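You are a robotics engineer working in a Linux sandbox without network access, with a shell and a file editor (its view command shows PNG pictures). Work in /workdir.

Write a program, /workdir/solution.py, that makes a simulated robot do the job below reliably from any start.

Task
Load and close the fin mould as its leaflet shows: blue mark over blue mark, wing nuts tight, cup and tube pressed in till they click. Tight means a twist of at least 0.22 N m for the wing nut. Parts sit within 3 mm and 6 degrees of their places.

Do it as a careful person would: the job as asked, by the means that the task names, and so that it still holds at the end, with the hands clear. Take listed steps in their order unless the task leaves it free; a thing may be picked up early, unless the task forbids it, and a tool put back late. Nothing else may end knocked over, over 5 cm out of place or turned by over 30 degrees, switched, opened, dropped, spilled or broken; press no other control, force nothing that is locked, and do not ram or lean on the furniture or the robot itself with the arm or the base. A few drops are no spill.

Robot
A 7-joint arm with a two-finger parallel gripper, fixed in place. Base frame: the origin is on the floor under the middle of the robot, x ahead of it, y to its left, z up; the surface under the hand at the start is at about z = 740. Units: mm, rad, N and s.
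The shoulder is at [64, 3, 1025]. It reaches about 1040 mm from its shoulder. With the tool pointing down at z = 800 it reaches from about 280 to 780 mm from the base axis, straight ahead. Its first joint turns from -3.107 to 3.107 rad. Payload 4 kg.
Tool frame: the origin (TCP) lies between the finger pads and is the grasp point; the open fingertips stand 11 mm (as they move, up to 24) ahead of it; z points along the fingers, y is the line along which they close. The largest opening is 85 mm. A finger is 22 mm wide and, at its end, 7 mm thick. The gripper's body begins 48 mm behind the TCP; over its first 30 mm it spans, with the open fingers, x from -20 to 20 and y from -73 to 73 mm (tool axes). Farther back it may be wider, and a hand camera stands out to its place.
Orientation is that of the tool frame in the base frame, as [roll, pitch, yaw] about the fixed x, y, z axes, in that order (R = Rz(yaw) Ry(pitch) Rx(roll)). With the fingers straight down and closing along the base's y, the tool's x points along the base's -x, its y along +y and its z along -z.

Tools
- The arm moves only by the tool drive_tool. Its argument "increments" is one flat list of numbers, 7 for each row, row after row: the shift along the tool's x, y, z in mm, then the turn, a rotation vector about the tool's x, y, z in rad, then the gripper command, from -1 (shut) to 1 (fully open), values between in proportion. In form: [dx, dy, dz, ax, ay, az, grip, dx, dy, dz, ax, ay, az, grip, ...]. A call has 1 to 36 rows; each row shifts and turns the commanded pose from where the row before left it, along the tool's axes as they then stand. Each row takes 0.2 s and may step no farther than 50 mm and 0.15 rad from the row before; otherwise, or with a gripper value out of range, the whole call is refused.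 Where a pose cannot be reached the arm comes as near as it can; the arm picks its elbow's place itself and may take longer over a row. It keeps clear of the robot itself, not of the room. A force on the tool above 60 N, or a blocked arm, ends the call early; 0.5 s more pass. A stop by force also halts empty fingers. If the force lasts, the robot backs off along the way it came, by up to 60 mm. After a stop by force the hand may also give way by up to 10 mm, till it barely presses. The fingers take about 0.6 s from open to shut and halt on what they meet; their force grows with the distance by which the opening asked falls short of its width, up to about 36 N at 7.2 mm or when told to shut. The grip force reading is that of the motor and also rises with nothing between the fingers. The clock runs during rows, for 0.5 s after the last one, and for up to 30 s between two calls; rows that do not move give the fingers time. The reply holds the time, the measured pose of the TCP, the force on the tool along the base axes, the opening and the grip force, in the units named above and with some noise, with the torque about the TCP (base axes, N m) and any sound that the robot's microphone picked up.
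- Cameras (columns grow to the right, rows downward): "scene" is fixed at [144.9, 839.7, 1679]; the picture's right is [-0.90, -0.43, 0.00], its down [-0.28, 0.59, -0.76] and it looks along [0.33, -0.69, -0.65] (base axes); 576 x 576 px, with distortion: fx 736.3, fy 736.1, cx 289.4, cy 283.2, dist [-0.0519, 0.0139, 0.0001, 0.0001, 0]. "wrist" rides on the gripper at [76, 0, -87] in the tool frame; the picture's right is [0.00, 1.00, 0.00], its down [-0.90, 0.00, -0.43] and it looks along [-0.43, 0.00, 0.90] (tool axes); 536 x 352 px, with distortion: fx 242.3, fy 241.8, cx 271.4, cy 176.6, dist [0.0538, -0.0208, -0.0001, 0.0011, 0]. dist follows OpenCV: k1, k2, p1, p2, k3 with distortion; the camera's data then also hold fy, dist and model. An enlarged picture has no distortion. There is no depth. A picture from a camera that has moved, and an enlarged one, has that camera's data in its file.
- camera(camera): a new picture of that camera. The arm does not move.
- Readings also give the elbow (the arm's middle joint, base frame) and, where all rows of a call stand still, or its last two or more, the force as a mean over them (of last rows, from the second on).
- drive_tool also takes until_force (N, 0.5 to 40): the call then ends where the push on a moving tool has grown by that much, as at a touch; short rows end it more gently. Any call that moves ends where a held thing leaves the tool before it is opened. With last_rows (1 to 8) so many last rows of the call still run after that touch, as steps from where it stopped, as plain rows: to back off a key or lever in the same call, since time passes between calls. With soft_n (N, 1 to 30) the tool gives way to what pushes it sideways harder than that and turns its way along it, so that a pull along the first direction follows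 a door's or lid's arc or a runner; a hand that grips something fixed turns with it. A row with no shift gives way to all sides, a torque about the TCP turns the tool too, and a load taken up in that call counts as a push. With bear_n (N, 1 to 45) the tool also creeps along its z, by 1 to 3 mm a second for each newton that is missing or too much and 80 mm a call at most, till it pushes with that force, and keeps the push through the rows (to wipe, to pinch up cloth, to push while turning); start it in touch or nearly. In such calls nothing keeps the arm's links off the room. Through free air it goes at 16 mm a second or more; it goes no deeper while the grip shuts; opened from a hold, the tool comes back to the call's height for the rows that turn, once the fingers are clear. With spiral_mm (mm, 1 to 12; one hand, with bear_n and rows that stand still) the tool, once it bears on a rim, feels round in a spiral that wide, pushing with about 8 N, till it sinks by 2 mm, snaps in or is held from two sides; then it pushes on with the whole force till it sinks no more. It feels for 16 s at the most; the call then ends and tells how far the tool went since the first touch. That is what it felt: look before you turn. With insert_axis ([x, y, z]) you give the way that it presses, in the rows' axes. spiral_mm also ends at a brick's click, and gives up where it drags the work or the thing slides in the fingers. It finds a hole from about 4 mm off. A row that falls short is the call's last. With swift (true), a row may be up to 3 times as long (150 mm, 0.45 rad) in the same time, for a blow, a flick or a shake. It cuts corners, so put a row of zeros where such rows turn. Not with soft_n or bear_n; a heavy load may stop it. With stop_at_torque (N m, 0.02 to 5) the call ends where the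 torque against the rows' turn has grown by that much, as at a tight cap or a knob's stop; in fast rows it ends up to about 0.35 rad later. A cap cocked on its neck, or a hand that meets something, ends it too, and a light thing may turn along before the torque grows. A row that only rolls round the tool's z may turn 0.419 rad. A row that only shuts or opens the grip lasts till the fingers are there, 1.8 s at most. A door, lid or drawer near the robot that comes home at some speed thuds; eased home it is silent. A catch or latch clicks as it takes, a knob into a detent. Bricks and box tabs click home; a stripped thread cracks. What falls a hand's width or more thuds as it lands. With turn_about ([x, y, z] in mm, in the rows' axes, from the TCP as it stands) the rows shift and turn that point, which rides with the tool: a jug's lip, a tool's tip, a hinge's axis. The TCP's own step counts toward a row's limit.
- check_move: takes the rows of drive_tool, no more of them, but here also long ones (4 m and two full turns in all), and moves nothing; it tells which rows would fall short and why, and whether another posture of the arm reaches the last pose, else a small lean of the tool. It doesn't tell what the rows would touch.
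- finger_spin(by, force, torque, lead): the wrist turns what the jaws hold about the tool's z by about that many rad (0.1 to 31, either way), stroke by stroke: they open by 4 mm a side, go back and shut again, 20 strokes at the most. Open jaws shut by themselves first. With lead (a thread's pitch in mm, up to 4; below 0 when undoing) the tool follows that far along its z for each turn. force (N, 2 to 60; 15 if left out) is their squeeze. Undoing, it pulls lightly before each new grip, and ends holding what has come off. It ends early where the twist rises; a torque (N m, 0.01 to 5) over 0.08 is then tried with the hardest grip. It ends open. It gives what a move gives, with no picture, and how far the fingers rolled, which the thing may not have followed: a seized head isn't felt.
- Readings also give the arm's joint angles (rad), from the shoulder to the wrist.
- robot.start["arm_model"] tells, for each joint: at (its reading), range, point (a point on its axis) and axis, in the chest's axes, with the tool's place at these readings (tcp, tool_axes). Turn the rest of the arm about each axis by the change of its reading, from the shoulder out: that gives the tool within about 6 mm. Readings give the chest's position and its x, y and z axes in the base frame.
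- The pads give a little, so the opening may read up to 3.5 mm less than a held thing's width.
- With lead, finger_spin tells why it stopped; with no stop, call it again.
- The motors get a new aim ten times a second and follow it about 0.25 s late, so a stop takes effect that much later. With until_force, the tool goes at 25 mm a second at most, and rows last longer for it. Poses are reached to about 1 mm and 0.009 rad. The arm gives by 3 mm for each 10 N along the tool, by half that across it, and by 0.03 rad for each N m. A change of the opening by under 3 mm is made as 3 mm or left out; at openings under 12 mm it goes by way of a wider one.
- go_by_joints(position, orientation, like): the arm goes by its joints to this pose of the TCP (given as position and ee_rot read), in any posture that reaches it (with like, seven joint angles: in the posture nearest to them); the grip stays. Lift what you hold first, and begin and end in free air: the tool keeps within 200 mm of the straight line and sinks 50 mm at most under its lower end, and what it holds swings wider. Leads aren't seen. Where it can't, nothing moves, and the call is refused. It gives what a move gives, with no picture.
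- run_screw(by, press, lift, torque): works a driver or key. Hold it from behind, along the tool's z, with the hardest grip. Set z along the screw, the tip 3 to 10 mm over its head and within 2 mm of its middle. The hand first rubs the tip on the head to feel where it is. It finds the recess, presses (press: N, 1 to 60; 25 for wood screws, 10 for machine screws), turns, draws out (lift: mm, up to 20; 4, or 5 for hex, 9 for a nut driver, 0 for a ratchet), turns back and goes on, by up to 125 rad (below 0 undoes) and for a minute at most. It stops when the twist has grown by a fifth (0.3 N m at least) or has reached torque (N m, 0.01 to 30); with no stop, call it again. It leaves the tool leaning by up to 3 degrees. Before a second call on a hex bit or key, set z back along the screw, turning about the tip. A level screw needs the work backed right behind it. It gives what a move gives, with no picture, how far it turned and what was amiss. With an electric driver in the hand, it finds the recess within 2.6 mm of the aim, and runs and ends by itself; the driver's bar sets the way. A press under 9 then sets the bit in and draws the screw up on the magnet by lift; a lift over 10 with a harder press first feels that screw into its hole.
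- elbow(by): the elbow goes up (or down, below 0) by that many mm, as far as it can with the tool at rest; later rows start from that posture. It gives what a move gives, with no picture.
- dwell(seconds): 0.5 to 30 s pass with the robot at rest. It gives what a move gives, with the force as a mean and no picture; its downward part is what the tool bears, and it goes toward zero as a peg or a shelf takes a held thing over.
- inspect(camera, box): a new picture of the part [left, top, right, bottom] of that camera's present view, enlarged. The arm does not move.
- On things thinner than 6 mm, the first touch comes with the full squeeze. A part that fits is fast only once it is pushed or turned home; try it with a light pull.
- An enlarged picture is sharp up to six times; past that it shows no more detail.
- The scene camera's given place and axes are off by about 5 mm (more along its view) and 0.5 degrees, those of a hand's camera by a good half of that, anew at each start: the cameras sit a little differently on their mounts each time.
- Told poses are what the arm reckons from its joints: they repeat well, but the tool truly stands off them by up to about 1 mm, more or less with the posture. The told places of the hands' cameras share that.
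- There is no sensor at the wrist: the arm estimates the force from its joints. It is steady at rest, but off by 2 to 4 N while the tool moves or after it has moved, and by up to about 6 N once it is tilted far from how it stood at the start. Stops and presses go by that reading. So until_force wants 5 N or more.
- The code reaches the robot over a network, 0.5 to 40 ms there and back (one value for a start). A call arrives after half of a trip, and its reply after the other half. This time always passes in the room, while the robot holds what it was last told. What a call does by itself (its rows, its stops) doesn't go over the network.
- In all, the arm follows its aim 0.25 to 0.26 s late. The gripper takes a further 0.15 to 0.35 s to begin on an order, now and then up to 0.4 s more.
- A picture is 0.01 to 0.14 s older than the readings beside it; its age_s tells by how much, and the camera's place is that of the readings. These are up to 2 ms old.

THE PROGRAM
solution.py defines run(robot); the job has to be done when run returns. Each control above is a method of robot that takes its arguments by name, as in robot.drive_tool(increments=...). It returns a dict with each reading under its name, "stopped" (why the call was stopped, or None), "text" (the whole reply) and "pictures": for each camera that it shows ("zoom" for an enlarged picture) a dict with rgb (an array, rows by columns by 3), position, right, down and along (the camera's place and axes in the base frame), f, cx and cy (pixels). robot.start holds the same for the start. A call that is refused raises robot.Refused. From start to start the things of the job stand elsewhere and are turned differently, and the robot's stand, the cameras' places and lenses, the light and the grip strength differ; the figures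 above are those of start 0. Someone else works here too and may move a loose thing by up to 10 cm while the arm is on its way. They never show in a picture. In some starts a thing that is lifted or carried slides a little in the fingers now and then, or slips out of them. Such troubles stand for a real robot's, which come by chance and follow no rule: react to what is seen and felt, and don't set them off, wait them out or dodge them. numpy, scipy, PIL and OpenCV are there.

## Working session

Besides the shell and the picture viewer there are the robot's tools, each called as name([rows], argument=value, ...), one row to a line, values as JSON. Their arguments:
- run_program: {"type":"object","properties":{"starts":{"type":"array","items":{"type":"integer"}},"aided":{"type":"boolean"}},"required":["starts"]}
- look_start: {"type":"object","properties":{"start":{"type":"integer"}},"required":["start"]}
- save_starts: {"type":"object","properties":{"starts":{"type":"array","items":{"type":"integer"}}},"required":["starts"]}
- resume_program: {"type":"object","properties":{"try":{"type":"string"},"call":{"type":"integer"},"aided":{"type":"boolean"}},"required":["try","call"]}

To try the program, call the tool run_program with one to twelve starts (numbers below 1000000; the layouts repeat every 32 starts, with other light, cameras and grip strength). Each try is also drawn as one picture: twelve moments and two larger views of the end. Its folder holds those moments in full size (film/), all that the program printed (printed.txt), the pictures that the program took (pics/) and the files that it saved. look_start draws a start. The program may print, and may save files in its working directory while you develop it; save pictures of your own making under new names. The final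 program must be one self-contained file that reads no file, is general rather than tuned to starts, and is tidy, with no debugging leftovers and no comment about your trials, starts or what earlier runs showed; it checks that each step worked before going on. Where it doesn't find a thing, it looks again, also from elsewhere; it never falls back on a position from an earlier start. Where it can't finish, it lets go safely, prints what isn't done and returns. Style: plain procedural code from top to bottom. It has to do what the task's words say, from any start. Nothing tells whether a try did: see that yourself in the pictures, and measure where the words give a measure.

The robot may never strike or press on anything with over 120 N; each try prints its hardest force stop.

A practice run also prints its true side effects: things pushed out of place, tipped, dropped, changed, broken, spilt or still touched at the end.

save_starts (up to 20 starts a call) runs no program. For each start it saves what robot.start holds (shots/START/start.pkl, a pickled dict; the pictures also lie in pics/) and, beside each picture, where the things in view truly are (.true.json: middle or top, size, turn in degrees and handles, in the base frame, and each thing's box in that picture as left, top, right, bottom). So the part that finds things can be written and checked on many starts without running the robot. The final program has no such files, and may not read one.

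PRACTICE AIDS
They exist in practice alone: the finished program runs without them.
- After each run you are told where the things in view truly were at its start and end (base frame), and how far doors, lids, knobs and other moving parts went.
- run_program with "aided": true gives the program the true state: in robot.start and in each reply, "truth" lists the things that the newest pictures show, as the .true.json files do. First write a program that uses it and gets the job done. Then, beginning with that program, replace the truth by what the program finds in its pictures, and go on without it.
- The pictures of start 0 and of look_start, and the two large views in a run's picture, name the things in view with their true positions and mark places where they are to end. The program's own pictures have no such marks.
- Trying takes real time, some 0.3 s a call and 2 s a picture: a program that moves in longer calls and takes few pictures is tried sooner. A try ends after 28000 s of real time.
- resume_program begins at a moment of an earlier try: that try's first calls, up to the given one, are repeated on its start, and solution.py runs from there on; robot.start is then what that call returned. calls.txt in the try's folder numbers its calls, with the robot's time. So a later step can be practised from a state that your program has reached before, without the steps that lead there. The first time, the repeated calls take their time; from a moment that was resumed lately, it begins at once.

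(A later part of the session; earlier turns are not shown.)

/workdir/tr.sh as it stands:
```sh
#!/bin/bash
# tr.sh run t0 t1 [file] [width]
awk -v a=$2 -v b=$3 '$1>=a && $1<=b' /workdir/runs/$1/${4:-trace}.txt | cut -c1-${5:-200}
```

```bash
cd /workdir && ./tr.sh 038_start55 1085 1122 detail 2>&1 | grep -v "stops so far" | cut -c1-220 | head -80
```

```text
1086.4 put_down/travel [655.4,-94.7,782.3 h16 t0.3] F[0.0, 0.7, 1.9] Tz0.02 w15.1 q[0.  1.  0.5] g33.0 
1086.4    TRUTH nut in tool [-0.3  -0.79 17.3 ] belief [-0.23  0.03 17.84] tilt 0 vs 0 yaw 16.0
1087.6 put_down/settle/glide [654.9,-95.0,778.8 h16 t0.3] F[-0.4, 1.0, 0.6] Tz-0.06 w15.1 q[0.1 1.  0.5] g32.3 
1087.6    TRUTH nut in tool [ 0.1  -0.05 17.8 ] belief [-0.19  0.   17.83] tilt 0 vs 0 yaw 16.0
1089.1 put_down/lower/glide [654.5,-95.0,768.5 h16 t0.2] F[-0.1, 1.4, 4.3] Tz0.17 w15.1 q[0.  0.9 0.5] g33.1 
1089.1    TRUTH nut in tool [ 0.48  0.07 17.5 ] belief [-0.19  0.   17.83] tilt 0 vs 0 yaw 16.0
1090.9 put_down/let_go/jaws [654.4,-95.0,768.5 h16 t0.3] F[1.4, 1.3, 0.3] Tz0.15 w23.6 q[0.  0.9 0.5] g0.0 
1092.2 put_down/let_go/glide [654.5,-95.0,797.1 h16 t0.3] F[0.1, 1.2, 0.4] Tz-0.08 w23.6 q[0.  1.  0.5] g0.0 
1093.9 examine/travel [654.5,-151.2,840.1 h15 t0.1] F[0.9, 1.2, 0.2] Tz-0.1 w84.8 q[0.  1.1 0.5] g0.0 
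1095.4 examine/travel [614.5,-52.4,841.2 h30 t0.1] F[1.4, -0.1, 0.1] Tz0.02 w84.8 q[-0.   1.   0.6] g0.1 
1097.6 take/travel [654.2,-95.8,803.8 h16 t0.0] F[1.1, 1.8, 0.2] Tz0.07 w29.2 q[0.  1.  0.5] g0.1 
1098.6 take/settle/glide [654.6,-95.2,805.0 h16 t0.0] F[1.2, 1.4, -0.1] Tz-0.01 w29.2 q[0.  1.  0.5] g0.1 
1100.7 take/glide [654.7,-95.3,769.8 h16 t0.0] F[1.1, -0.3, 2.2] Tz0.15 w29.2 q[0.  0.9 0.5] g0.0 
1102.2 take/jaws [654.7,-95.3,769.8 h16 t0.0] F[1.3, -0.3, 2.3] Tz0.14 w15.1 q[0.  0.9 0.5] g32.5 
1103.4 take/glide [655.3,-95.2,792.8 h16 t0.0] F[1.3, 0.7, 0.1] Tz-0.09 w15.1 q[0.  1.  0.5] g32.6 
1103.4    TRUTH nut in tool [-0.23 -0.27 18.8 ] belief [ 0.15 -0.17 18.26] tilt 0 vs 0 yaw 16.0
1108.4 travel [413.4,48.6,839.9 h121 t0.1] F[0.4, 0.2, 1.2] Tz-0.02 w15.1 q[-0.5  0.7  1.6] g32.5 
1108.4    TRUTH nut in tool [ 0.55 -0.11 18.9 ] belief [ 0.15 -0.17 18.26] tilt 0 vs 0 yaw 121.0
1109.7 aim/settle/glide [414.3,48.3,838.2 h121 t0.3] F[0.6, 0.8, 16.0] Tz-0.01 w15.1 q[-0.5  0.6  1.6] g32.7 
1109.7    TRUTH nut in tool [-0.01 -0.44 18.2 ] belief [ 0.58 -0.03 17.52] tilt 4 vs 0 yaw 121.0
1110.7 aim/settle/glide [414.4,48.2,836.3 h121 t0.4] F[1.9, 2.3, 27.7] Tz-0.04 w15.7 q[-0.5  0.6  1.6] g32.5 
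1110.7    TRUTH nut in tool [-0.39  0.31 18.3 ] belief [ 0.58 -0.03 17.52] tilt 8 vs 0 yaw 121.0
1111.6 aim/settle/glide [414.6,47.7,835.6 h121 t0.2] F[1.4, 1.5, 38.6] Tz0.0 w16.0 q[-0.5  0.6  1.6] g33.0 
1111.6    TRUTH nut in tool [ 0.12  0.53 17.6 ] belief [ 0.58 -0.03 17.52] tilt 9 vs 0 yaw 121.0
1112.5 aim/settle/glide [413.6,47.4,834.9 h121 t0.2] F[7.2, 1.0, 16.5] Tz-0.03 w16.0 q[-0.5  0.6  1.6] g32.4 
1112.5    TRUTH nut in tool [ 0.38  0.64 17.9 ] belief [ 0.58 -0.03 17.52] tilt 9 vs 0 yaw 120.0
1113.1 start_thread/lower/glide [409.6,46.8,829.1 h121 t0.8] F[1.3, -0.8, 0.5] Tz-0.04 w15.7 q[-0.5  0.6  1.6] g32.5 stopped in row 1: the force on the tool passed its limit at 
1113.1    TRUTH nut in tool [-0.1   0.66 17.09] belief [ 0.58 -0.03 17.52] tilt 6 vs 1 yaw 120.0
1120.8 start_thread [411.3,47.8,827.0 h-84 t0.3] F[-5.3, -2.3, 3.1] Tz0.03 w15.1 q[ 0.5  0.6 -1.2] g32.9 
1120.8    TRUTH nut in tool [-0.28  0.34 17.  ] belief [ 0.58 -0.03 17.52] tilt 0 vs 0 yaw -83.0
```

```bash
cd /workdir && cat src/g_job.py
```

```text
# ---------------------------------------------------------------- taking and putting down

def fit_load(form, T, view, lifted, scale=1):
    """The quality and the pose of the part in the fingers; scale widens the search.

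    One picture leaves the distance open, so the smallest slide that explains it is taken:
    a lifted part slides down more readily than across, and it swings about the pads.
    """
    closing = arm.tool[:3, 1]
    across = unit(np.cross(closing, UP))
    axes = np.array([across, closing, np.cross(closing, across)])
    slides = block(np.arange(-5, 5.1, 1), np.arange(-1.5, 1.6, 0.5), np.arange(-6, 9.1, 0.75) if lifted else [0])
    prices = abs(slides) @ (0.04, 0.03, 0.015)
    shifts = slides * (scale, 1, scale) @ axes
    pads = apply(arm.tool, (0, 0, tip(arm.width) - 6))
    fits = []
    for angle in np.arange(-12, 13) * 1.5 / max(form.radius, 35) if lifted else [0]:
        swung = about(pads, pose(turn=closing * angle * scale)) @ T
        scores = agreement(form, swung, [view], shifts, 0.5 * scale) - prices - 0.8 * abs(angle) - 0.05 * (angle != 0)
        fits.append((scores.max(), pose(shifts[scores.argmax()]) @ swung))
    T = max(fits, key=lambda fit: fit[0])[1]
    if scale > 1:
        T = refine(form, T, [view], (3, 0.5, 3, 0.004, 0.08, 0.02), (4, 3, 2, 1.5, 1, 0.7), axes=axes)
    leeway = (0.3 + form.radius / 100, 0.5, 0.1, 0.004, 0.008 * lifted, 0.02)
    T = refine(form, T, [view], leeway, (1.5, 1, 0.7, 0.5), axes=axes)
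    return quality(form, T, [view]), T


def measure_load(lifted=True):
    """See how the part sits in the fingers, starting each time from how it was gripped."""
    form = SHAPES[arm.held.kind]
    gripped, large = arm.tool @ arm.held.gripped, form.radius > 50
    view = look(apply(gripped, form.middle), min(form.radius + 10, 100), with_load=False)
    score, T = fit_load(form, gripped, view, lifted)
    if lifted and large:
        slid = fit_load(form, gripped, view, lifted, 3)
        score, T = slid if slid[0] > score + 0.02 else (score, T)
    if score < (0.55 if large else 0.3):
        raise Trouble(f'the {arm.held.kind} is not seen in the fingers')
    arm.held.T = inv(arm.tool) @ T


def take(thing, way, views):
    form = SHAPES[thing.kind]
    thing.T = way.start
    fingertips = apply(thing.T @ way.grip, (0, 0, tip(way.width)))
    hover = apply(thing.T, form.corners)[:, 2].max() + 18 - fingertips[2]
    closing = (thing.T @ way.grip)[:3, 1]
    back = pose(hover * np.cross(closing, unit(np.cross(UP, closing))))
    set_opening(way.opening)
    travel(back @ thing.T @ way.grip)
    recheck(thing, [*views, look(middle_of(thing), min(form.radius + 14, 110))], 1.5 if views else 6)
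    grip = thing.T @ way.grip
    settle(back @ grip, 1.0)
    for force in (7, 12):
        if not glide(grip, 5, until_force=force):
            break
    if arm.tool[2, 3] > grip[2, 3] + 2.5:
        for side in (-1, 1):
            fingertip = apply(arm.tool, (0, side * (arm.width / 2 + 9), tip(arm.width)))
            world.obstacles.append((shape([block((-3, 3), (-3, 3), (-20, 0))]), pose(fingertip)))
        raise Trouble(f'something is in the way of the fingers at the {thing.kind}')
    settle(grip)
    jaws(0)
    if abs(arm.width - way.width) > 3:
        jaws(way.opening)
        world.mirages.append(middle_of(thing))
        raise Trouble(f'the fingers did not close on the {thing.kind}')
    world.loose.remove(thing)
    in_hand = inv(arm.tool) @ thing.T
    aside = apply(in_hand @ way.grip, (0, 0, tip(way.width)))[1]
    in_hand = pose((0, -aside, 0)) @ in_hand
    arm.held = Bag(kind=thing.kind, width=arm.width, home=thing.T, gripped=in_hand, T=in_hand)
    measure_load(lifted=False)
    arm.held.gripped = arm.held.T
    glide(raised(arm.tool, hover - 12))


def let_go():
    """Open the fingers a little and draw them off; give the pose in which the part was left."""
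    T, arm.held = arm.tool @ arm.held.T, None
    jaws(arm.width + 8)
    glide(raised(arm.tool, 30))
    return T


def put_down(goal, spare=0):
    """Set the held part down, carrying it with this spare height; one left nearly upright stands up by itself."""
    kind = arm.held.kind
    travel(raised(goal @ inv(arm.held.T), 14 + spare), spare)
    measure_load()
    rest = goal @ inv(arm.held.T)
    settle(raised(rest, 10 + spare), 1.0)
    for force in (6, 9):
        if arm.tool[2, 3] > rest[2, 3] + 5:
            lower(arm.tool[2, 3] - rest[2, 3] + 2, force)
    T = let_go()
    if T[2, 2] > 0.65:
        T = pose((*T[:2, 3], apply(goal, SHAPES[kind].corners)[:, 2].min())) @ spin(bearing(T[:3, 0]))
    world.loose.append(Bag(kind=kind, T=T, moved=True))


def shove(thing):
    """Push a thing toward free bench with the shut fingers."""
    corners, middle = apply(thing.T, SHAPES[thing.kind].corners), middle_of(thing)
    low, high = corners[:, 2].min(), corners[:, 2].max()
    room = room_map(thing, low + 2)
    hands = [turn @ DOWN @ lean(tilt) @ pose(-UP * tip(0)) for turn in turns(4) for tilt in (0, -0.35, 0.35)]
    starts, shifts, costs = [], [], []
    for angle in round_about(24):
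        way = spin(angle)[:3, 0]
        gain = sum(np.minimum(height_at(room, corners + distance * way), 30).mean() for distance in (12, 35))
        gain -= 15 * sum(norm(place - middle) < 10 and shift @ way > 40 for place, shift in world.shoves)
        behind = -((corners - middle) @ way).min()
        for share, aside, depth, hand in product((0.5, 1), (0, -9, 9), (0.35, 0.7), hands):
            spot = (-share * behind - 14, aside, high - depth * (high - low))
            starts.append(pose(middle * (1, 1, 0)) @ spin(angle) @ pose(spot) @ hand)
            shifts.append(pose(45 * way))
            costs.append(0.03 * abs(aside) - depth - 0.15 * gain + 0.05 * max(0, 400 - middle[0] - 35 * way[0]))
    starts, shifts = np.array(starts), np.array(shifts)
    costs += pose_costs(starts, [0], danger_maps(scenery()))
    costs += sum(pose_costs(some, [0], thing.there) for some in (shifts @ starts, (shifts @ starts + starts) / 2)) / 4
    if np.isfinite(costs.min()):
        start, shift = starts[costs.argmin()], shifts[costs.argmin()]
        world.shoves.append((middle, shift[:3, 3]))
        jaws(0)
        travel(raised(start, high - low + 8))
        settle(raised(start, high - low + 4), 1.0)
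        if not lower(high - low + 4, 7):
            glide(shift @ start, 4, until_force=8)
        glide(raised(arm.tool, 40))


def fetch(step):
    """Take a part for this step, first moving it to a handier place if need be; give its goal."""
    for moves in range(4):
        things = [thing for thing in world.loose if thing.kind == step.kind]
        if not things:
            raise Trouble(f'no {step.kind} is to be seen')
        things.sort(key=lambda thing: norm(thing.T[:2, 3] - (world.mould @ step.seat)[:2, 3]))
        thing = things[0 if step.stuck else step.setbacks // 2 % len(things)]
        views = examine(thing)
        goals = world.mould @ step.seat @ np.array(turns(1 if step.kind in ('core', 'top') else 24))
        change_place = step.setbacks % 3 == 2 and not moves
        way = plan_move(thing, goals, step.kind == 'nut', 4 if change_place else -moves)
        if way.cost > 50:
            shove(thing)
            world.obstacles = []
            raise Trouble(f'the {step.kind} cannot be gripped where it is')
        take(thing, way, views)
        if way.direct:
            return inv(world.mould) @ way.goal
        put_down(way.goal)
    raise Trouble(f'the {step.kind} does not come to lie handily')


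# ---------------------------------------------------------------- the steps of the job

LEAD = 1.25 / (2 * np.pi)    # of the studs' thread, for each rad
PUSH_FITS = ('cup', 'tube')


def step_at(kind, place, z, depth):
    """depth is the way from the part's first touch down to its seat."""
    return Bag(kind=kind, seat=pose((*place, z)), depth=depth, stuck=False, setbacks=0)


def leaflet_steps():
    return ([step_at('dowel', hole, FACE - 16, 16) for hole in DOWEL_HOLES]
            + [step_at('bush', pin, FLOOR, 14) for pin in PINS]
            + [step_at('core', np.mean(PINS, 0), FLOOR, 17), step_at('top', (0, 0), FACE, 26)]
            + [step_at('nut', stud, LID, 8) for stud in STUDS]
            + [step_at('cup', CUP_HOLE, LID - 8, 8), step_at('tube', VENT, LID - 8, 8)])


def over_seat(step, height):
    """The tool pose that has the held part so high over its seat, with the least turn of the hand."""
    goal = world.mould @ step.seat
    if step.kind not in ('core', 'top'):
        part = arm.tool @ arm.held.T
        goal[:3, :3] = (pose(turn=swing(part[:3, 2], UP)) @ part)[:3, :3]
    return raised(goal, height) @ inv(arm.held.T)


def way_left(step):
    return (arm.tool @ arm.held.T)[2, 3] - BENCH - step.seat[2, 3]


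def check_mould(point, radius):
    if not fit_mould([look(point, radius)]):
        raise Trouble('the mould is not where it was')


def aim(step, ahead, aside):
    """Bring the held part just over its seat, going by pictures of both, with this offset."""
    for _ in range(3):
        measure_load()
        if step.kind != 'top':
            check_mould(apply(world.mould, step.seat[:3, 3] * (1, 1, 0) + UP * FACE), 75)
        goal = over_seat(step, step.depth + 10)
        if off_by(goal) < 2.5:
            break
        travel(goal)
    if step.kind == 'nut' and goal[2, 2] > -0.997:
        raise Trouble('the nut has turned in the fingers')
    closing = arm.tool[:3, 1]
    settle(pose(ahead * np.cross(closing, UP) + aside * closing) @ over_seat(step, step.depth + 3), 0.45)


def sink(step):
    """Lower the held part into its seat, feeling round for it from the rim; tell whether it has entered."""
    for force in (6, 12):
        if way_left(step) > 2.2:
            lower(way_left(step) + 0.7 + 0.15 * (force - 6), force)
    if way_left(step) > 4:
        drive([STILL] * 2, bear_n=12, spiral_mm=4, insert_axis=(-arm.tool[2, :3]).tolist())
    return way_left(step) < 4


def start_thread(step):
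    """Set the held nut on its stud and turn it; tell by a light pull whether the thread has caught."""
    pull = arm.reply['contact_force'][2] / 2 - 6
    lower(8, 6, 2)
    stud = (world.mould @ step.seat)[:3, 3]
    angles = np.linspace(0, arm.reply['joint angles'][6] + 2.4, 40)
    poses = [about(stud, spin(-angle)) @ raised(arm.tool, -1.8 - LEAD * angle) for angle in angles]
    drive(rows_through([arm.tool, *poses], 3), stop_at_torque=0.6)
    free = arm.tool[2, 3] + 5
    for _ in range(15):
        drive([[0, 0, -1.2, 0, 0, 0], STILL])
        if arm.reply['contact_force'][2] < pull:
            break
        if arm.tool[2, 3] > free:
            travel(about(stud, spin(angles[-1])) @ arm.tool)
            return False
    drive([[0, 0, 2, 0, 0, 0]])
    return True


def insert(step, goal):
    """Bring the held part into its seat, trying small offsets; a part that holds fast there is let go."""
    step.stuck = arm.clicked = False
    hover = raised(world.mould @ goal, step.depth + 10) @ inv(arm.held.T)
    if step.kind == 'top':
        aside = [pose(world.mould[:3, 1] * side + UP * 25) @ hover for side in (-125, 125)]
        travel(min(aside, key=lambda T: strain(T) + norm(T[:3, 3] - arm.tool[:3, 3]) / 500))
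        check_mould(world.mould[:3, 3], 200)
        hover = over_seat(step, step.depth + 10)
    travel(hover)
    for offset in ((0, 0), (0, 0), (1.5, 0), (-1.5, 0), (0, 1.2), (0, -1.2), (3, 0), (-3, 0)):
        aim(step, *offset)
        hanging = arm.reply['contact_force'][2]
        entered = start_thread(step) if step.kind == 'nut' else sink(step)
        pull = float(np.clip(10 + arm.reply['contact_force'][2] - hanging, 10, 30))
        if entered or glide(over_seat(step, step.depth + 10), 5, until_force=pull) or arm.clicked:
            let_go()
            return
    raise Trouble(f'the {step.kind} does not go in')


def find_in_seat(step):
    """The pose of the part that stands in or over this seat, or None."""
    form = SHAPES[step.kind]
    middle = apply(world.mould @ step.seat, form.middle)
    views = look_twice(middle, max(form.radius + 20, 65), 185 + form.radius / 2)
    if not fit_mould(views, [(form, world.mould @ step.seat)]):
        raise Trouble('the mould is not where it was')
    seat = world.mould @ step.seat
    screens = around(seat, form)
    ways = turns(18, full=np.pi) if step.kind == 'nut' else turns(1)
    guesses = [raised(seat @ way, z) for way in ways for z in np.arange(0, step.depth + 1, 2)]
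    windows = (3, 2, 1.2, 0.7, 0.5) if form.radius > 50 else (2, 1.2, 0.7, 0.5)
    fits = [refine(form, T, views, (1, 1, 2, 0.03, 0.03, 0.1), windows, screens)
            for T in slide_search(form, guesses, views, 1, 1, screens)[:3]]
    score, T = max(((quality(form, T, views, screens), T) for T in fits), key=lambda fit: fit[0])
    only_cavity = step.kind == 'core' and filling('core', T, views) < 0.6
    return None if only_cavity or score < LOOKS[step.kind].least else T


def proud(step, T):
    """By how much the part's highest side stands over its seat."""
    form = SHAPES[step.kind]
    return (apply(T, form.corners) - apply(world.mould @ step.seat, form.corners))[:, 2].max()


def press(step, T, force):
    """Push the part down: the cup in a grip from above, the others with the fingertips."""
    form = SHAPES[step.kind]
    opening, width, depth = (46, 31.6, 14) if step.kind == 'cup' else (0, 0, 0)
    head = apply(T, form.middle * (0.6, 0, 2))
    poses = np.array([pose(head) @ turn @ DOWN @ pose((0, 0, depth - tip(width))) for turn in turns(24)])
    goal = poses[np.minimum(pose_costs(poses, [opening], danger_maps(scenery())), 100 + strain(poses)).argmin()]
    jaws(opening)
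    travel(raised(goal, 25))
    settle(raised(goal, depth + 6))
    if depth:
        lower(depth + 6, 8)
        jaws(0)
    lower(arm.tool[2, 3] - goal[2, 3] + T[2, 3] - BENCH - step.seat[2, 3] + 4 + 0.3 * force, force, 2)
    if depth:
        glide(goal, 2, until_force=force)
        jaws(opening)
    glide(raised(goal, 25))


def twist_felt():
    """Turn on in small steps while the nut resists; give the twist that it bears in the end."""
    for count in range(14):
        drive([[0, 0, 0, 0, 0, 0.04], STILL, STILL])
        twist = arm.reply['ft_torque'][2]
        if twist > 0.6 or count > 5 and twist < 0.2:
            break
    return twist


def tighten(step, T):
    """Turn the nut down by half turns; tell whether it ended tight."""
    lowest = BENCH + step.seat[2, 3]
    foot = max(T[2, 3], lowest)
    centre = (world.mould @ step.seat)[:3, 3]

    def grip_at(heading):
        return pose((*centre[:2], max(foot, lowest) + 5.5 + tip(15))) @ spin(heading) @ DOWN

    heading = min(bearing(T[:3, 0]) + np.array([0, np.pi]), key=lambda h: abs(posture(grip_at(h)).roll - 0.4))
    set_opening(56)
    travel(raised(grip_at(heading), 25))
    glide(grip_at(heading), 6)
    tight = False
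    for _ in range(20):
        settle(grip_at(heading), 1.0)
        jaws(0)
        if not 12 < arm.width < 19:
            break
        while not tight and arm.reply['joint angles'][6] > -1.7:
            angle = min(arm.reply['joint angles'][6] + 1.9, 3.1)
            count = int(angle / (0.26 if foot > lowest + 1.2 else 0.13)) + 1
            before = arm.tool
            stopped = drive([[0, 0, LEAD * angle / count * (foot > lowest), 0, 0, angle / count]] * count,
                            stop_at_torque=0.4)
            foot -= LEAD * abs(turn_of(inv(before) @ arm.tool)[2])
            if not stopped:
                break
            tight = twist_felt() > 0.42
        heading = bearing(arm.tool[:3, 0]) + np.pi
        if tight:
            break
        jaws(56)
        drive([[0, 0, 0, 0, 0, -np.pi / 8]] * 8)
    jaws(56)
    glide(raised(arm.tool, 30))
    note(arm.robot.elbow(by=300))
    return tight


def do_step(step):
    T = find_in_seat(step) if step.setbacks and not step.stuck else None
    if T is None:
        insert(step, fetch(step))
        T = find_in_seat(step)
    else:
        world.loose = [thing for thing in world.loose if norm(thing.T[:3, 3] - T[:3, 3]) > 8]
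    fast = arm.clicked if step.kind in PUSH_FITS else step.kind != 'nut'
    for attempt in range(4):
        if T is None:
            raise Trouble(f'the {step.kind} is not in its seat')
        if fast and proud(step, T) < max(2, SHAPES[step.kind].radius / 30) + 0.3 * attempt:
            step.seat = step.seat @ spin(bearing((inv(world.mould) @ T)[:3, 0]) * (step.kind == 'nut'))
            world.done.append(step)
            arm.clicked = False
            return
        if step.kind == 'nut':
            fast = tighten(step, T)
        else:
            press(step, T, 38 if step.kind in PUSH_FITS else 14)
            fast = fast or arm.clicked or attempt > 1
        T = find_in_seat(step)
    if T is not None and step.kind != 'nut':
        step.stuck = True
        world.loose.append(Bag(kind=step.kind, T=T, moved=True))
    raise Trouble(f'the {step.kind} does not go home')


# ---------------------------------------------------------------- the whole job

def begin(robot):
    arm.robot, arm.held, arm.clicked = robot, None, False
    note(robot.start)
    set_opening(arm.width)
    joints = np.array(robot.start['arm_model']['point'])
    arm.shoulder = np.array(robot.start['chest position']) + (*joints[0, :2], joints[1, 2])
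    arm.upper, arm.fore = norm(joints[3] - joints[1]), norm(joints[5] - joints[3])
    arm.hand = norm(robot.start['arm_model']['tcp'] - joints[5])
    picture = robot.camera(camera='wrist')['pictures']['wrist']
    camera = np.eye(4)
    camera[:3] = np.stack([picture[key] for key in ('right', 'down', 'along', 'position')], 1)
    lens.nominal, lens.mount, lens.scale = inv(arm.tool) @ camera, np.eye(4), 1.0
    view = make_view(picture, arm.tool, arm.width)
    lens.f, lens.centre, lens.size = view.f, view.centre, view.size
    world.mould, world.mishap, world.scans, world.misses, world.first_views = None, None, 0, dict.fromkeys(LOOKS, 0), []
    world.done, world.loose, world.leaflet, world.obstacles, world.mirages, world.shoves = [], [], [], [], [], []


def clear_hand():
    """Put back what is held and rise from the bench."""
    try:
        if arm.held:
            put_down(arm.held.home, 45)
    except Trouble as trouble:
        print('While putting back:', trouble)
        if arm.held:
            lower(arm.tool[2, 3] - BENCH, 6)
            let_go()
    rise()


def run(robot):
    begin(robot)
    steps = leaflet_steps()
    lost = True
    while len(world.done) < len(steps) and steps[len(world.done)].setbacks < 10:
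        step = steps[len(world.done)]
        try:
            if lost:
                clear_hand()
                unwind()
                survey()
                lost = False
            do_step(step)
            print(f'The {step.kind} is in place.')
        except (Trouble, robot.Refused) as trouble:
            print(f'At the {step.kind}:', trouble)
            lost, world.mishap = True, arm.tool[:3, 3]
            step.setbacks += 1
    try:
        clear_hand()
    except (Trouble, robot.Refused) as trouble:
        print('While clearing the hand:', trouble)
    left = [step.kind for step in steps[len(world.done):]]
    print('Not done: ' + ', '.join(left) if left else 'The mould is loaded and closed.')
```

```bash
cd /workdir && cat src/a_head.py src/b_shapes.py src/d_world.py
```

```text
"""Load and close the fin mould: dowels, bushes, core, top, wing nuts, cup, tube.

Lengths are in mm, angles in rad. A pose is a 4 x 4 matrix in the base frame.
A part's own frame has its origin under its foot and z upward as it sits in the mould.
"""
from functools import lru_cache
from itertools import product

import cv2
import numpy as np
from scipy.spatial import ConvexHull
from scipy.spatial.transform import Rotation

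BENCH = 740.0
UP = np.array([0.0, 0.0, 1.0])


class Bag:
    """A plain record."""

    def __init__(self, **fields):
        vars(self).update(fields)


class Trouble(Exception):
    """A step did not work; it may be tried again."""


arm = Bag()      # the robot, its last reading, the grip command and what it holds
lens = Bag()     # the correction of the hand camera's mount and focal length
world = Bag()    # the mould, the parts that sit in it and the loose things


# ---------------------------------------------------------------- geometry

def pose(place=(0, 0, 0), turn=(0, 0, 0)):
    T = np.eye(4)
    T[:3, :3] = cv2.Rodrigues(np.array(turn, float))[0]
    T[:3, 3] = place
    return T


def spin(angle):
    return pose(turn=(0, 0, angle))


def lean(angle):
    return pose(turn=(0, angle, 0))


def about(point, T):
    """The motion T, made about the given point."""
    return pose(point) @ T @ pose(-np.asarray(point, float))


def apply(T, points):
    """Points moved by one pose, or by each of a stack of poses."""
    points = np.asarray(points, float)
    moved = points @ np.swapaxes(T[..., :3, :3], -1, -2)
    return moved + (T[..., None, :3, 3] if points.ndim > 1 else T[..., :3, 3])


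def inv(T):
    return np.linalg.inv(T)


def turn_of(T):
    return Rotation.from_matrix(T[:3, :3]).as_rotvec()


def bearing(v):
    return np.arctan2(v[..., 1], v[..., 0])


def wrap(angle):
    return (angle + np.pi) % (2 * np.pi) - np.pi


def norm(v):
    return np.linalg.norm(v, axis=-1)


def unit(v):
    return v / np.maximum(norm(v), 1e-9)[..., None]


def round_about(count):
    return np.arange(count) * 2 * np.pi / count


def circle(radius, z, x=0.0, y=0.0):
    a = round_about(32)
    return np.stack([x + radius * np.cos(a), y + radius * np.sin(a), np.full(32, float(z))], 1)


def lathe(*profile, x=0.0, y=0.0):
    return np.vstack([circle(radius, z, x, y) for radius, z in profile])


def block(xs, ys, zs):
    return np.array(list(product(xs, ys, zs)), float)


def level(outline, z):
    return np.array([(x, y, z) for x, y in outline], float)


def rectangle(xs, ys, z):
    return level([(xs[i], ys[j]) for i, j in ((0, 0), (1, 0), (1, 1), (0, 1))], z)


def along(corners, spacing):
    """Evenly spaced points on a closed polygon, and its direction at each."""
    sides = np.roll(corners, -1, 0) - corners
    ends = np.cumsum(norm(sides))
    count = max(20, int(ends[-1] / spacing))
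    s = (np.arange(count) + 0.5) * ends[-1] / count
    i = np.searchsorted(ends, s)
    way = unit(sides[i])
    return corners[i] + sides[i] - way * (ends[i] - s)[:, None], way


# ---------------------------------------------------------------- shapes

def shape(solids, marks=(), spacing=2.0):
    """A thing as convex solids and closed lines on their faces."""
    corners = np.vstack(solids)
    planes = [np.unique(ConvexHull(solid).equations.round(4), axis=0) for solid in solids]
    middle = (corners.min(0) + corners.max(0)) / 2
    return Bag(solids=solids, marks=[along(mark, spacing) for mark in marks], planes=planes,
               spacing=spacing, corners=corners, middle=middle, radius=norm(corners - middle).max())


DOWEL_HOLES = [(-90, 36), (90, 36)]
STUDS = [(-94, -8), (94, -8)]
PINS = [(-47, 12), (-47, -14)]
CUP_HOLE = (-50, -8)
VENT = (52, 13)
FACE, FLOOR, LID = 34.0, 25.5, 52.0    # over the bench: the base's face, its cavity, the top's face
BLUE_MARK = (-60, -30), (-52, -41)
FIN = [(-18, 28.9), (108.5, 26.5), (114, 17.8), (104.2, 2.2), (78.8, -13.8), (37.5, -26), (-18, -29)]
WING = [(7, 2.5), (15.6, 7), (21.1, 14.8), (19.6, 21.2), (14.8, 21.5), (7, 11)]
PLATE, FLANGE = ((-109.8, 109.8), (-54.8, 54.8)), ((-122, 122), (-73, 73))
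HANDLE = (-23.5, 29.2), (-9, 9)


def stud_solids(foot):
    return [lathe((4, foot), (4, 59), (3.03, 60), x=x, y=y) for x, y in STUDS]


def pin_solids(foot):
    return [lathe((3, foot), (3, 36), (1.56, 39.4), x=x, y=y) for x, y in PINS]


def cavity_walls():
    """The base above the cavity's floor, as the piece beyond each side of the cavity."""
    plate = rectangle(*PLATE, 0)[:, :2].astype(np.float32)
    rim = np.array(FIN) + np.mean(PINS, 0)
    walls = []
    for a, b in zip(rim, np.roll(rim, -1, 0)):
        way = 300 * unit(b - a)
        beyond = np.float32([a - way, b + way, b + way + way[::-1] * (-1, 1), a - way + way[::-1] * (-1, 1)])
        outline = cv2.intersectConvexConvex(plate, beyond)[1][:, 0]
        walls.append(np.vstack([level(outline, FLOOR - 1), level(outline, FACE)]))
    return walls


def top_marks(z):
    return ([rectangle(*PLATE, z), rectangle(*BLUE_MARK, z)]
            + [circle(5.1, z - 0.4, *CUP_HOLE), circle(4.1, z - 0.4, *VENT)]
            + [circle(5.15, z - 1.1, x, y) for x, y in DOWEL_HOLES + STUDS])


SHAPES = {
    'base': shape(
        [block(*FLANGE, (0, 12)), block(*PLATE, (12, FACE))] + stud_solids(FACE) + pin_solids(FACE),
        [rectangle(*FLANGE, 12), rectangle(*PLATE, FACE), rectangle(*BLUE_MARK, FACE)]
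        + [circle(5.2, FACE - 0.8, x, y) for x, y in DOWEL_HOLES]
        + [circle(3.03, 60, x, y) for x, y in STUDS] + [circle(1.56, 39.4, x, y) for x, y in PINS], spacing=5),
    'hollow': shape(
        [block(*FLANGE, (0, 12)), block(*PLATE, (12, FLOOR))] + cavity_walls() + stud_solids(FACE) + pin_solids(FLOOR)),
    'closed': shape(
        [block(*FLANGE, (0, 12)), block(*PLATE, (12, LID)), block(*HANDLE, (LID, LID + 30))] + stud_solids(LID),
        [rectangle(*FLANGE, 12)] + top_marks(LID), spacing=5),
    'top': shape([block(*PLATE, (0, 18)), block(*HANDLE, (18, 48))], top_marks(18), spacing=5),
    'core': shape(
        [np.vstack([level(FIN, 0), level(FIN, 17)])],
        [circle(7.5, z, 0, y) for y in (-13, 13) for z in (0.9, 16.1)], spacing=4),
    'dowel': shape(
        [lathe((3.55, 0), (5, 4), (5, 32), (3.55, 36))], [circle(3.55, 0), circle(3.55, 36)], spacing=2.5),
    'bush': shape(
        [lathe((6.95, 0.4), (6.95, 16.6))], [circle(r, z) for r in (4.15, 6.5) for z in (0, 17)]),
    'nut': shape(
        [lathe((11.5, 0), (11.5, 2.6)), lathe((7.5, 2.6), (7.5, 10.8))]
        + [np.array([(side * x, y, z) for x, z in WING for y in (-1.5, 1.5)]) for side in (-1, 1)],
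        [circle(4.8, 11), circle(7.1, 11), circle(4.8, 0)]),
    'cup': shape(
        [lathe((15.2, 8), (16, 8.8), (16, 39.7), (15.7, 40)), lathe((4.4, 0), (4.85, 0.5), (4.85, 8))],
        [circle(13.7, 40), circle(3, 0)]),
    'tube': shape(
        [lathe((6.5, 8), (6.5, 49.5), (6, 50)), lathe((3.4, 0), (3.85, 0.5), (3.85, 8))],
        [circle(3.95, 50)], spacing=2.5),
    'block': shape(
        [block((-98, 98), (-24, 24), (0, 18))], [circle(5.5, 17.5, x) for x in (-73, -28, 74)], spacing=5),
}


def tip(width):
    """How far the fingertips stand ahead of the TCP at this opening."""
    return np.sqrt(57.15 ** 2 - (width / 2 - 5.5) ** 2) - 32.5


def hand_boxes(width):
    """The hand in the tool frame as boxes: fingers first, then its body, camera and wrist."""
    y, z = width / 2, tip(width)
    finger = [((-11, 11), (y, y + 7), (z - 38, z)),
              ((-8, 8), (y + 7, y + 14.5), (z - 38, z - 2)),
              ((-14, 14), (y + 7, y + 23), (z - 38, z - 22)),
              ((-19, 19), (min(y, 12), y + 32), (z - 65, z - 38))]
    other = [(xs, (-ys[1], -ys[0]), zs) for xs, ys, zs in finger]
    wide = max(y + 32, 64)
    return finger + other + [
        ((-20, 20), (-wide, wide), (-85, -48)), ((-38, 38), (-45, 45), (-140, -72)),
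        ((-46, 46), (-46, 46), (-360, -140)), ((63, 101), (-14, 14), (-118, -81)),
        ((40, 90), (-48, 48), (-170, -135)), ((-66, -38), (-20, 20), (-150, -95))]


# ---------------------------------------------------------------- what stands where

MAP_CORNER, MAP_SIZE = np.array([50, -750]), np.array([1100, 1500])


def mould_kind():
    return 'closed' if any(step.kind == 'top' for step in world.done) else 'base'


def seated():
    """The parts that sit in the mould, each as (shape, pose)."""
    return [(SHAPES[step.kind], world.mould @ step.seat) for step in world.done if step.kind != 'top']


def scenery(skip=None):
    """Everything known but the one thing to skip, each as (shape, pose)."""
    body = SHAPES['closed' if mould_kind() == 'closed' else 'hollow']
    mould = [] if world.mould is None else [(body, world.mould), *seated()]
    return world.leaflet + mould + world.obstacles + [(SHAPES[t.kind], t.T) for t in world.loose if t is not skip]


def around(T, form, skip=None):
    """The known things near enough to hide a part of this one, but for the leaflet, which is known only roughly."""
    middle = apply(T, form.middle)
    return [(other, at) for other, at in scenery(skip)[len(world.leaflet):]
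            if norm(apply(at, other.middle) - middle) < other.radius + form.radius + 40]


def height_map(things):
    """The height of the highest thing over each square millimetre of the bench."""
    heights = np.full(MAP_SIZE, BENCH, np.float32)
    for form, T in things:
        for solid, planes in zip(form.solids, form.planes):
            corners = apply(T, solid)
            outline = cv2.convexHull((corners[:, :2] - MAP_CORNER).round().astype(np.int32))[:, 0]
            low = np.clip(outline.min(0), 0, MAP_SIZE - 1)
            inside = np.zeros(np.clip(outline.max(0) + 1, low + 1, MAP_SIZE) - low, np.uint8)
            cv2.fillConvexPoly(inside, np.ascontiguousarray((outline - low)[:, ::-1], np.int32), 1)
            cells = np.argwhere(inside) + low
            roofs = planes @ inv(T)
            roofs = roofs[roofs[:, 2] > 0.2]
            z = -((cells + MAP_CORNER) @ roofs[:, :2].T + roofs[:, 3]) / roofs[:, 2]
            z = np.clip(z.min(1), corners[:, 2].min(), corners[:, 2].max())
            heights[tuple(cells.T)] = np.maximum(heights[tuple(cells.T)], z)
    return heights


def widened(heights, margin):
    return cv2.dilate(heights, cv2.getStructuringElement(cv2.MORPH_ELLIPSE, (2 * margin + 1,) * 2))


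def height_at(heights, points):
    cells = np.clip((points[..., :2] - MAP_CORNER + 0.5).astype(int), 0, MAP_SIZE - 1)
    return heights[cells[..., 0], cells[..., 1]]


def headroom(heights, poses, points):
    """For each pose, how far the points that ride on it could sink before they meet something."""
    batches = (apply(some, points) for some in np.array_split(poses, len(poses) * len(points) // 100000 + 1))
    return np.concatenate([(placed[..., 2] - height_at(heights, placed)).min(-1) for placed in batches])


# ---------------------------------------------------------------- finding things

def turns(count, tilt=np.eye(4), full=2 * np.pi):
    return [spin(full * i / count) @ tilt for i in range(count)]


def flips(*angles):
    return [spin(angle + half) for angle in angles for half in (0, np.pi)]


def tipped(count, *tilts, full=2 * np.pi):
    return [way for tilt in tilts for way in turns(count, lean(tilt), full)]


def propped(*angles):
    """The ways of a flat part that rests with one side on something."""
    tilts = [pose(turn=side * np.array(turn)) for side in (-1, 1)
             for turn in ((0.15, 0, 0), (0.35, 0, 0), (0, 0.1, 0), (0, 0.22, 0))]
    return [flip @ tilt for flip in flips(*angles) for tilt in tilts]


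def looks(count, colour, areas, anchor, least, *rests):
    """count: how many the job has. colour, areas (square mm), anchor: the patch that gives one away, and where on
    it that lies. least: the quality that a true fit has. rests: groups of ways that it rests, the usual one first.
    """
    return Bag(count=count, colour=colour, areas=areas, anchor=anchor, least=least, rests=rests)


SQUARE = (-0.05, 0, 0.05)
NUT_ON_SIDE = pose(turn=(2.06, 0, 0))
LOOKS = {
    'base': looks(1, 'blue', (150, 800), (-45, -46.5, FACE), 0.55, flips(*SQUARE)),
    'closed': looks(1, 'blue', (150, 800), (-45, -46.5, LID), 0.55, flips(*SQUARE)),
    'top': looks(1, 'blue', (150, 800), (-45, -46.5, 18), 0.58, flips(*SQUARE), propped(*SQUARE)),
    'core': looks(1, 'green', (3000, 9000), (37, 5, 17), 0.58, flips(*np.linspace(-0.25, 0, 6)),
                  propped(-0.2, -0.12, -0.04)),
    'cup': looks(1, 'red', (400, 2200), (0, 0, 22), 0.6, tipped(24, 1.35, 1.57, 1.8, 0.65), turns(1),
                 tipped(1, np.pi), tipped(16, 1, 2.4)),
    'tube': looks(1, 'grey', (40, 1100), (0, 0, 38), 0.5, turns(1), tipped(36, np.pi / 2),
                  tipped(18, 0.3, 0.65, 1.1, 2.05)),
    'nut': looks(2, 'grey', (90, 1000), (0, 0, 7), 0.42, turns(12, full=np.pi), turns(24, NUT_ON_SIDE),
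                 tipped(18, 0.82) + tipped(9, np.pi, full=np.pi),
                 [way @ pose(turn=(tilt, 0, 0)) for way in tipped(16, 0, -0.5, 0.5) for tilt in (0.5, 1.1, 1.6, 2.6)]),
    'bush': looks(2, 'brass', (25, 420), (0, 0, 15), 0.52, turns(1), tipped(12, np.pi / 2, full=np.pi),
                  tipped(12, 0.7)),
    'dowel': looks(2, 'grey', (14, 420), (0, 0, 35), 0.44, turns(1), tipped(18, np.pi / 2, full=np.pi),
                   tipped(14, 0.5, 1.1)),
}


def colour_mask(view, colour):
    if not view.masks:
        logs = np.log(cv2.GaussianBlur(view.rgb.astype(np.float32), (0, 0), 0.8) + 8)
        a, b = logs[..., 0] - logs[..., 1], logs[..., 1] - logs[..., 2]
        ground = cv2.medianBlur(np.clip(128 + 100 * (a + b), 0, 255).astype(np.uint8), 81) / 100 - 1.28
        pale = (abs(a) < 0.1) & (abs(b) < 0.14)
        view.masks.update(blue=(a < -0.3) & (b < -0.33), green=(a < -0.07) & (b > 0.13),
                          red=(a > 0.62) & (b < a - 0.45), brass=(b > 0.42) & (b > a + 0.3) & (b > 2.4 * a),
                          pale=pale, grey=pale & (abs(a + b - ground) > 0.11))
    return cv2.morphologyEx(view.masks[colour].astype(np.uint8), cv2.MORPH_OPEN, np.ones((2, 2), np.uint8))


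def patches(views, colour, smallest, largest):
    """Patches of a colour on the bench; those seen most steeply come first."""
    found = []
    for view in views:
        for contour in cv2.findContours(colour_mask(view, colour), cv2.RETR_EXTERNAL, cv2.CHAIN_APPROX_NONE)[0]:
            outline = cast(view, contour[:, 0], BENCH)
            moments = cv2.moments(cv2.convexHull(outline[:, :2].astype(np.float32)))
            if smallest < moments['m00'] < largest:
                place = np.array([moments['m10'] / moments['m00'], moments['m01'] / moments['m00'], BENCH])
                found.append(Bag(view=view, outline=outline, place=place, pixel=project(view, place),
                                 way=np.arctan2(2 * moments['mu11'], moments['mu20'] - moments['mu02']) / 2))
    return sorted(found, key=lambda patch: norm(patch.place - patch.view.told[:3, 3]))


def filling(kind, T, views):
    """How much more of its colour the pictures show inside the thing's outline than just outside."""
    shares = []
    for view in views:
        pixels = project(view, apply(T, SHAPES[kind].corners))
        if within(view, pixels).all():
            outline = along(cv2.convexHull(pixels.astype(np.float32))[:, 0], 2)[0]
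            rings = outline.mean(0) + np.multiply.outer((0.3, 0.6, 1.6), outline - outline.mean(0))
            shares.append(sample(colour_mask(view, LOOKS[kind].colour), rings).mean(1) @ (0.5, 0.5, -1))
    return np.mean(shares or [0])


def find_leaflet(views):
    """The leaflet, as a wedge that leans back from the first long sharp border of its white."""
    points = np.zeros((0, 3))
    for patch in patches(views, 'pale', 1200, np.inf):
        sharp = norm(sample(edge_field(patch.view, 1.5), project(patch.view, patch.outline)[None])[0]) > 0.6
        points = np.vstack([points, patch.outline[sharp]])
    points = points[(points[:, 0] > 550) & (abs(points[:, 1] - 50) < 400)]
    lines = []
    for angle in np.arange(-0.6, 0.6, 0.015):
        local = apply(spin(-angle), points)
        for offset in np.unique(local[:, 0] // 4) * 4:
            run = np.unique(local[abs(local[:, 0] - offset) < 4, 1] // 5) * 5
            run = max(np.split(run, np.flatnonzero(np.diff(run) > 25) + 1), key=len)
            if len(run) >= 16:
                lines.append(Bag(length=len(run), angle=angle, offset=offset, ends=run[[0, -1]] + (0, 5)))
    if not lines:
        return []
    longest = max(lines, key=lambda line: line.length)
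    lines = [line for line in lines if line.angle == longest.angle and line.length > 0.6 * longest.length]
    front = min(line.offset for line in lines)
    ends = max((line for line in lines if line.offset < front + 14), key=lambda line: line.length).ends
    spare = max(14, 430 - np.ptp(ends))
    wedge = [(x, y, z) for x, z in ((0, 0), (0, 8), (125, 270), (200, 0)) for y in ends + (-spare, spare)]
    return [(shape([np.array(wedge)]), spin(longest.angle) @ pose((front, 0, BENCH)))]


def rested(form, turn, floor):
    """The shape, turned so, with its lowest point on that floor."""
    return pose((0, 0, floor - apply(turn, form.corners)[:, 2].min())) @ turn


def upright(T):
    return T[2, 2] > 0.999


def best_fit(kind, guesses, views, reach, step, screens=(), slack=0.0):
    """The best of the guesses, fitted to the pictures, and its quality."""
    form = SHAPES[kind]
    middle = apply(guesses[0], form.middle)
    views = [v for v in views if within(v, project(v, middle), -0.5 * form.radius * pixels_per_mm(v, middle))]
    corners = apply(guesses[0], form.corners)
    views.sort(key=lambda view: norm(middle - view.told[:3, 3]) - 500 * within(view, project(view, corners)).mean())
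    pair = views[:1] + [view for view in views if norm(view.told[:3, 3] - views[0].told[:3, 3]) > 20][:1]
    fits = []
    for T in slide_search(form, guesses, pair, reach, step, screens)[:6 if kind == 'cup' else 3]:
        plumb = upright(T) and not (kind in ('core', 'top') and slack > 2)
        leeway = (3, 3, slack, 0, 0, 0.1) if plumb else (3, 3, 2 + slack, 0.1, 0.1, 0.1)
        windows = (6, 4, 2, 1.2, 0.8) if form.radius > 50 else (2.5, 1.5, 1, 0.6)
        T = refine(form, T, views, leeway, windows, screens)
        sunk = max(0, BENCH - 2 - apply(T, form.corners)[:, 2].min()) if world.first_views or not upright(T) else 0
        fits.append((quality(form, T, views, screens) - 0.05 * sunk, T))
    return max(fits, key=lambda fit: fit[0])


def covered(patch, flat_too):
    """Whether a known thing explains the patch. Large flat ones may be left out, since parts can lie on them."""
    things = [(Bag(planes=[planes for solid, planes in zip(form.solids, form.planes)
                           if flat_too or np.ptp(solid, axis=0).max() < 60]), T) for form, T in scenery()]
    return hidden(camera_of(patch.view)[:3, 3], patch.place[None], things + world.leaflet)[0]


def floors_under(patch, heights, height):
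    """The levels on which a thing may rest whose point, so high over them, shows in the patch."""
    levels = BENCH + np.array([0, 12, 17.5, FLOOR, FACE, LID])[:, None]
    spots = cast(patch.view, patch.pixel, levels + height)
    near = height_at(heights, spots[:, None] + block((-4, 4), (-4, 4), [0]))
    return {BENCH, *levels[(abs(near - levels) < 2).any(1), 0]}


def search(kind, views, ways, floor=None, slack=0.0):
    """(quality, pose, patch) of all that may be such a thing on that floor, or else on whatever is under it."""
    sort, form = LOOKS[kind], SHAPES[kind]
    anchor = sort.anchor if upright(ways[0]) or form.radius > 50 else form.middle
    reach, step = (21, 3) if form.radius > 50 else (7.5, 1.5)
    heights = height_map(scenery())
    found, tried = [], []
    for patch in patches(views, sort.colour, *sort.areas):
        if covered(patch, floor == BENCH):
            continue
        rests = [rested(form, spin(patch.way) @ way, 0) for way in ways]
        for level in [floor] if floor else floors_under(patch, heights, apply(rests[0], anchor)[2]):
            points = [apply(T, anchor) for T in rests]
            spots = [cast(patch.view, patch.pixel, level + point[2]) for point in points]
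            if spots[0][0] > 260 and all(norm(spots[0] - other) > 5 for other in tried):
                tried.append(spots[0])
                guesses = [pose(spot - point) @ T for spot, point, T in zip(spots, points, rests)]
                found.append((*best_fit(kind, guesses, views, reach, step, around(guesses[0], form), slack), patch))
    return [fit for fit in found if fit[0] > 0.25]
```

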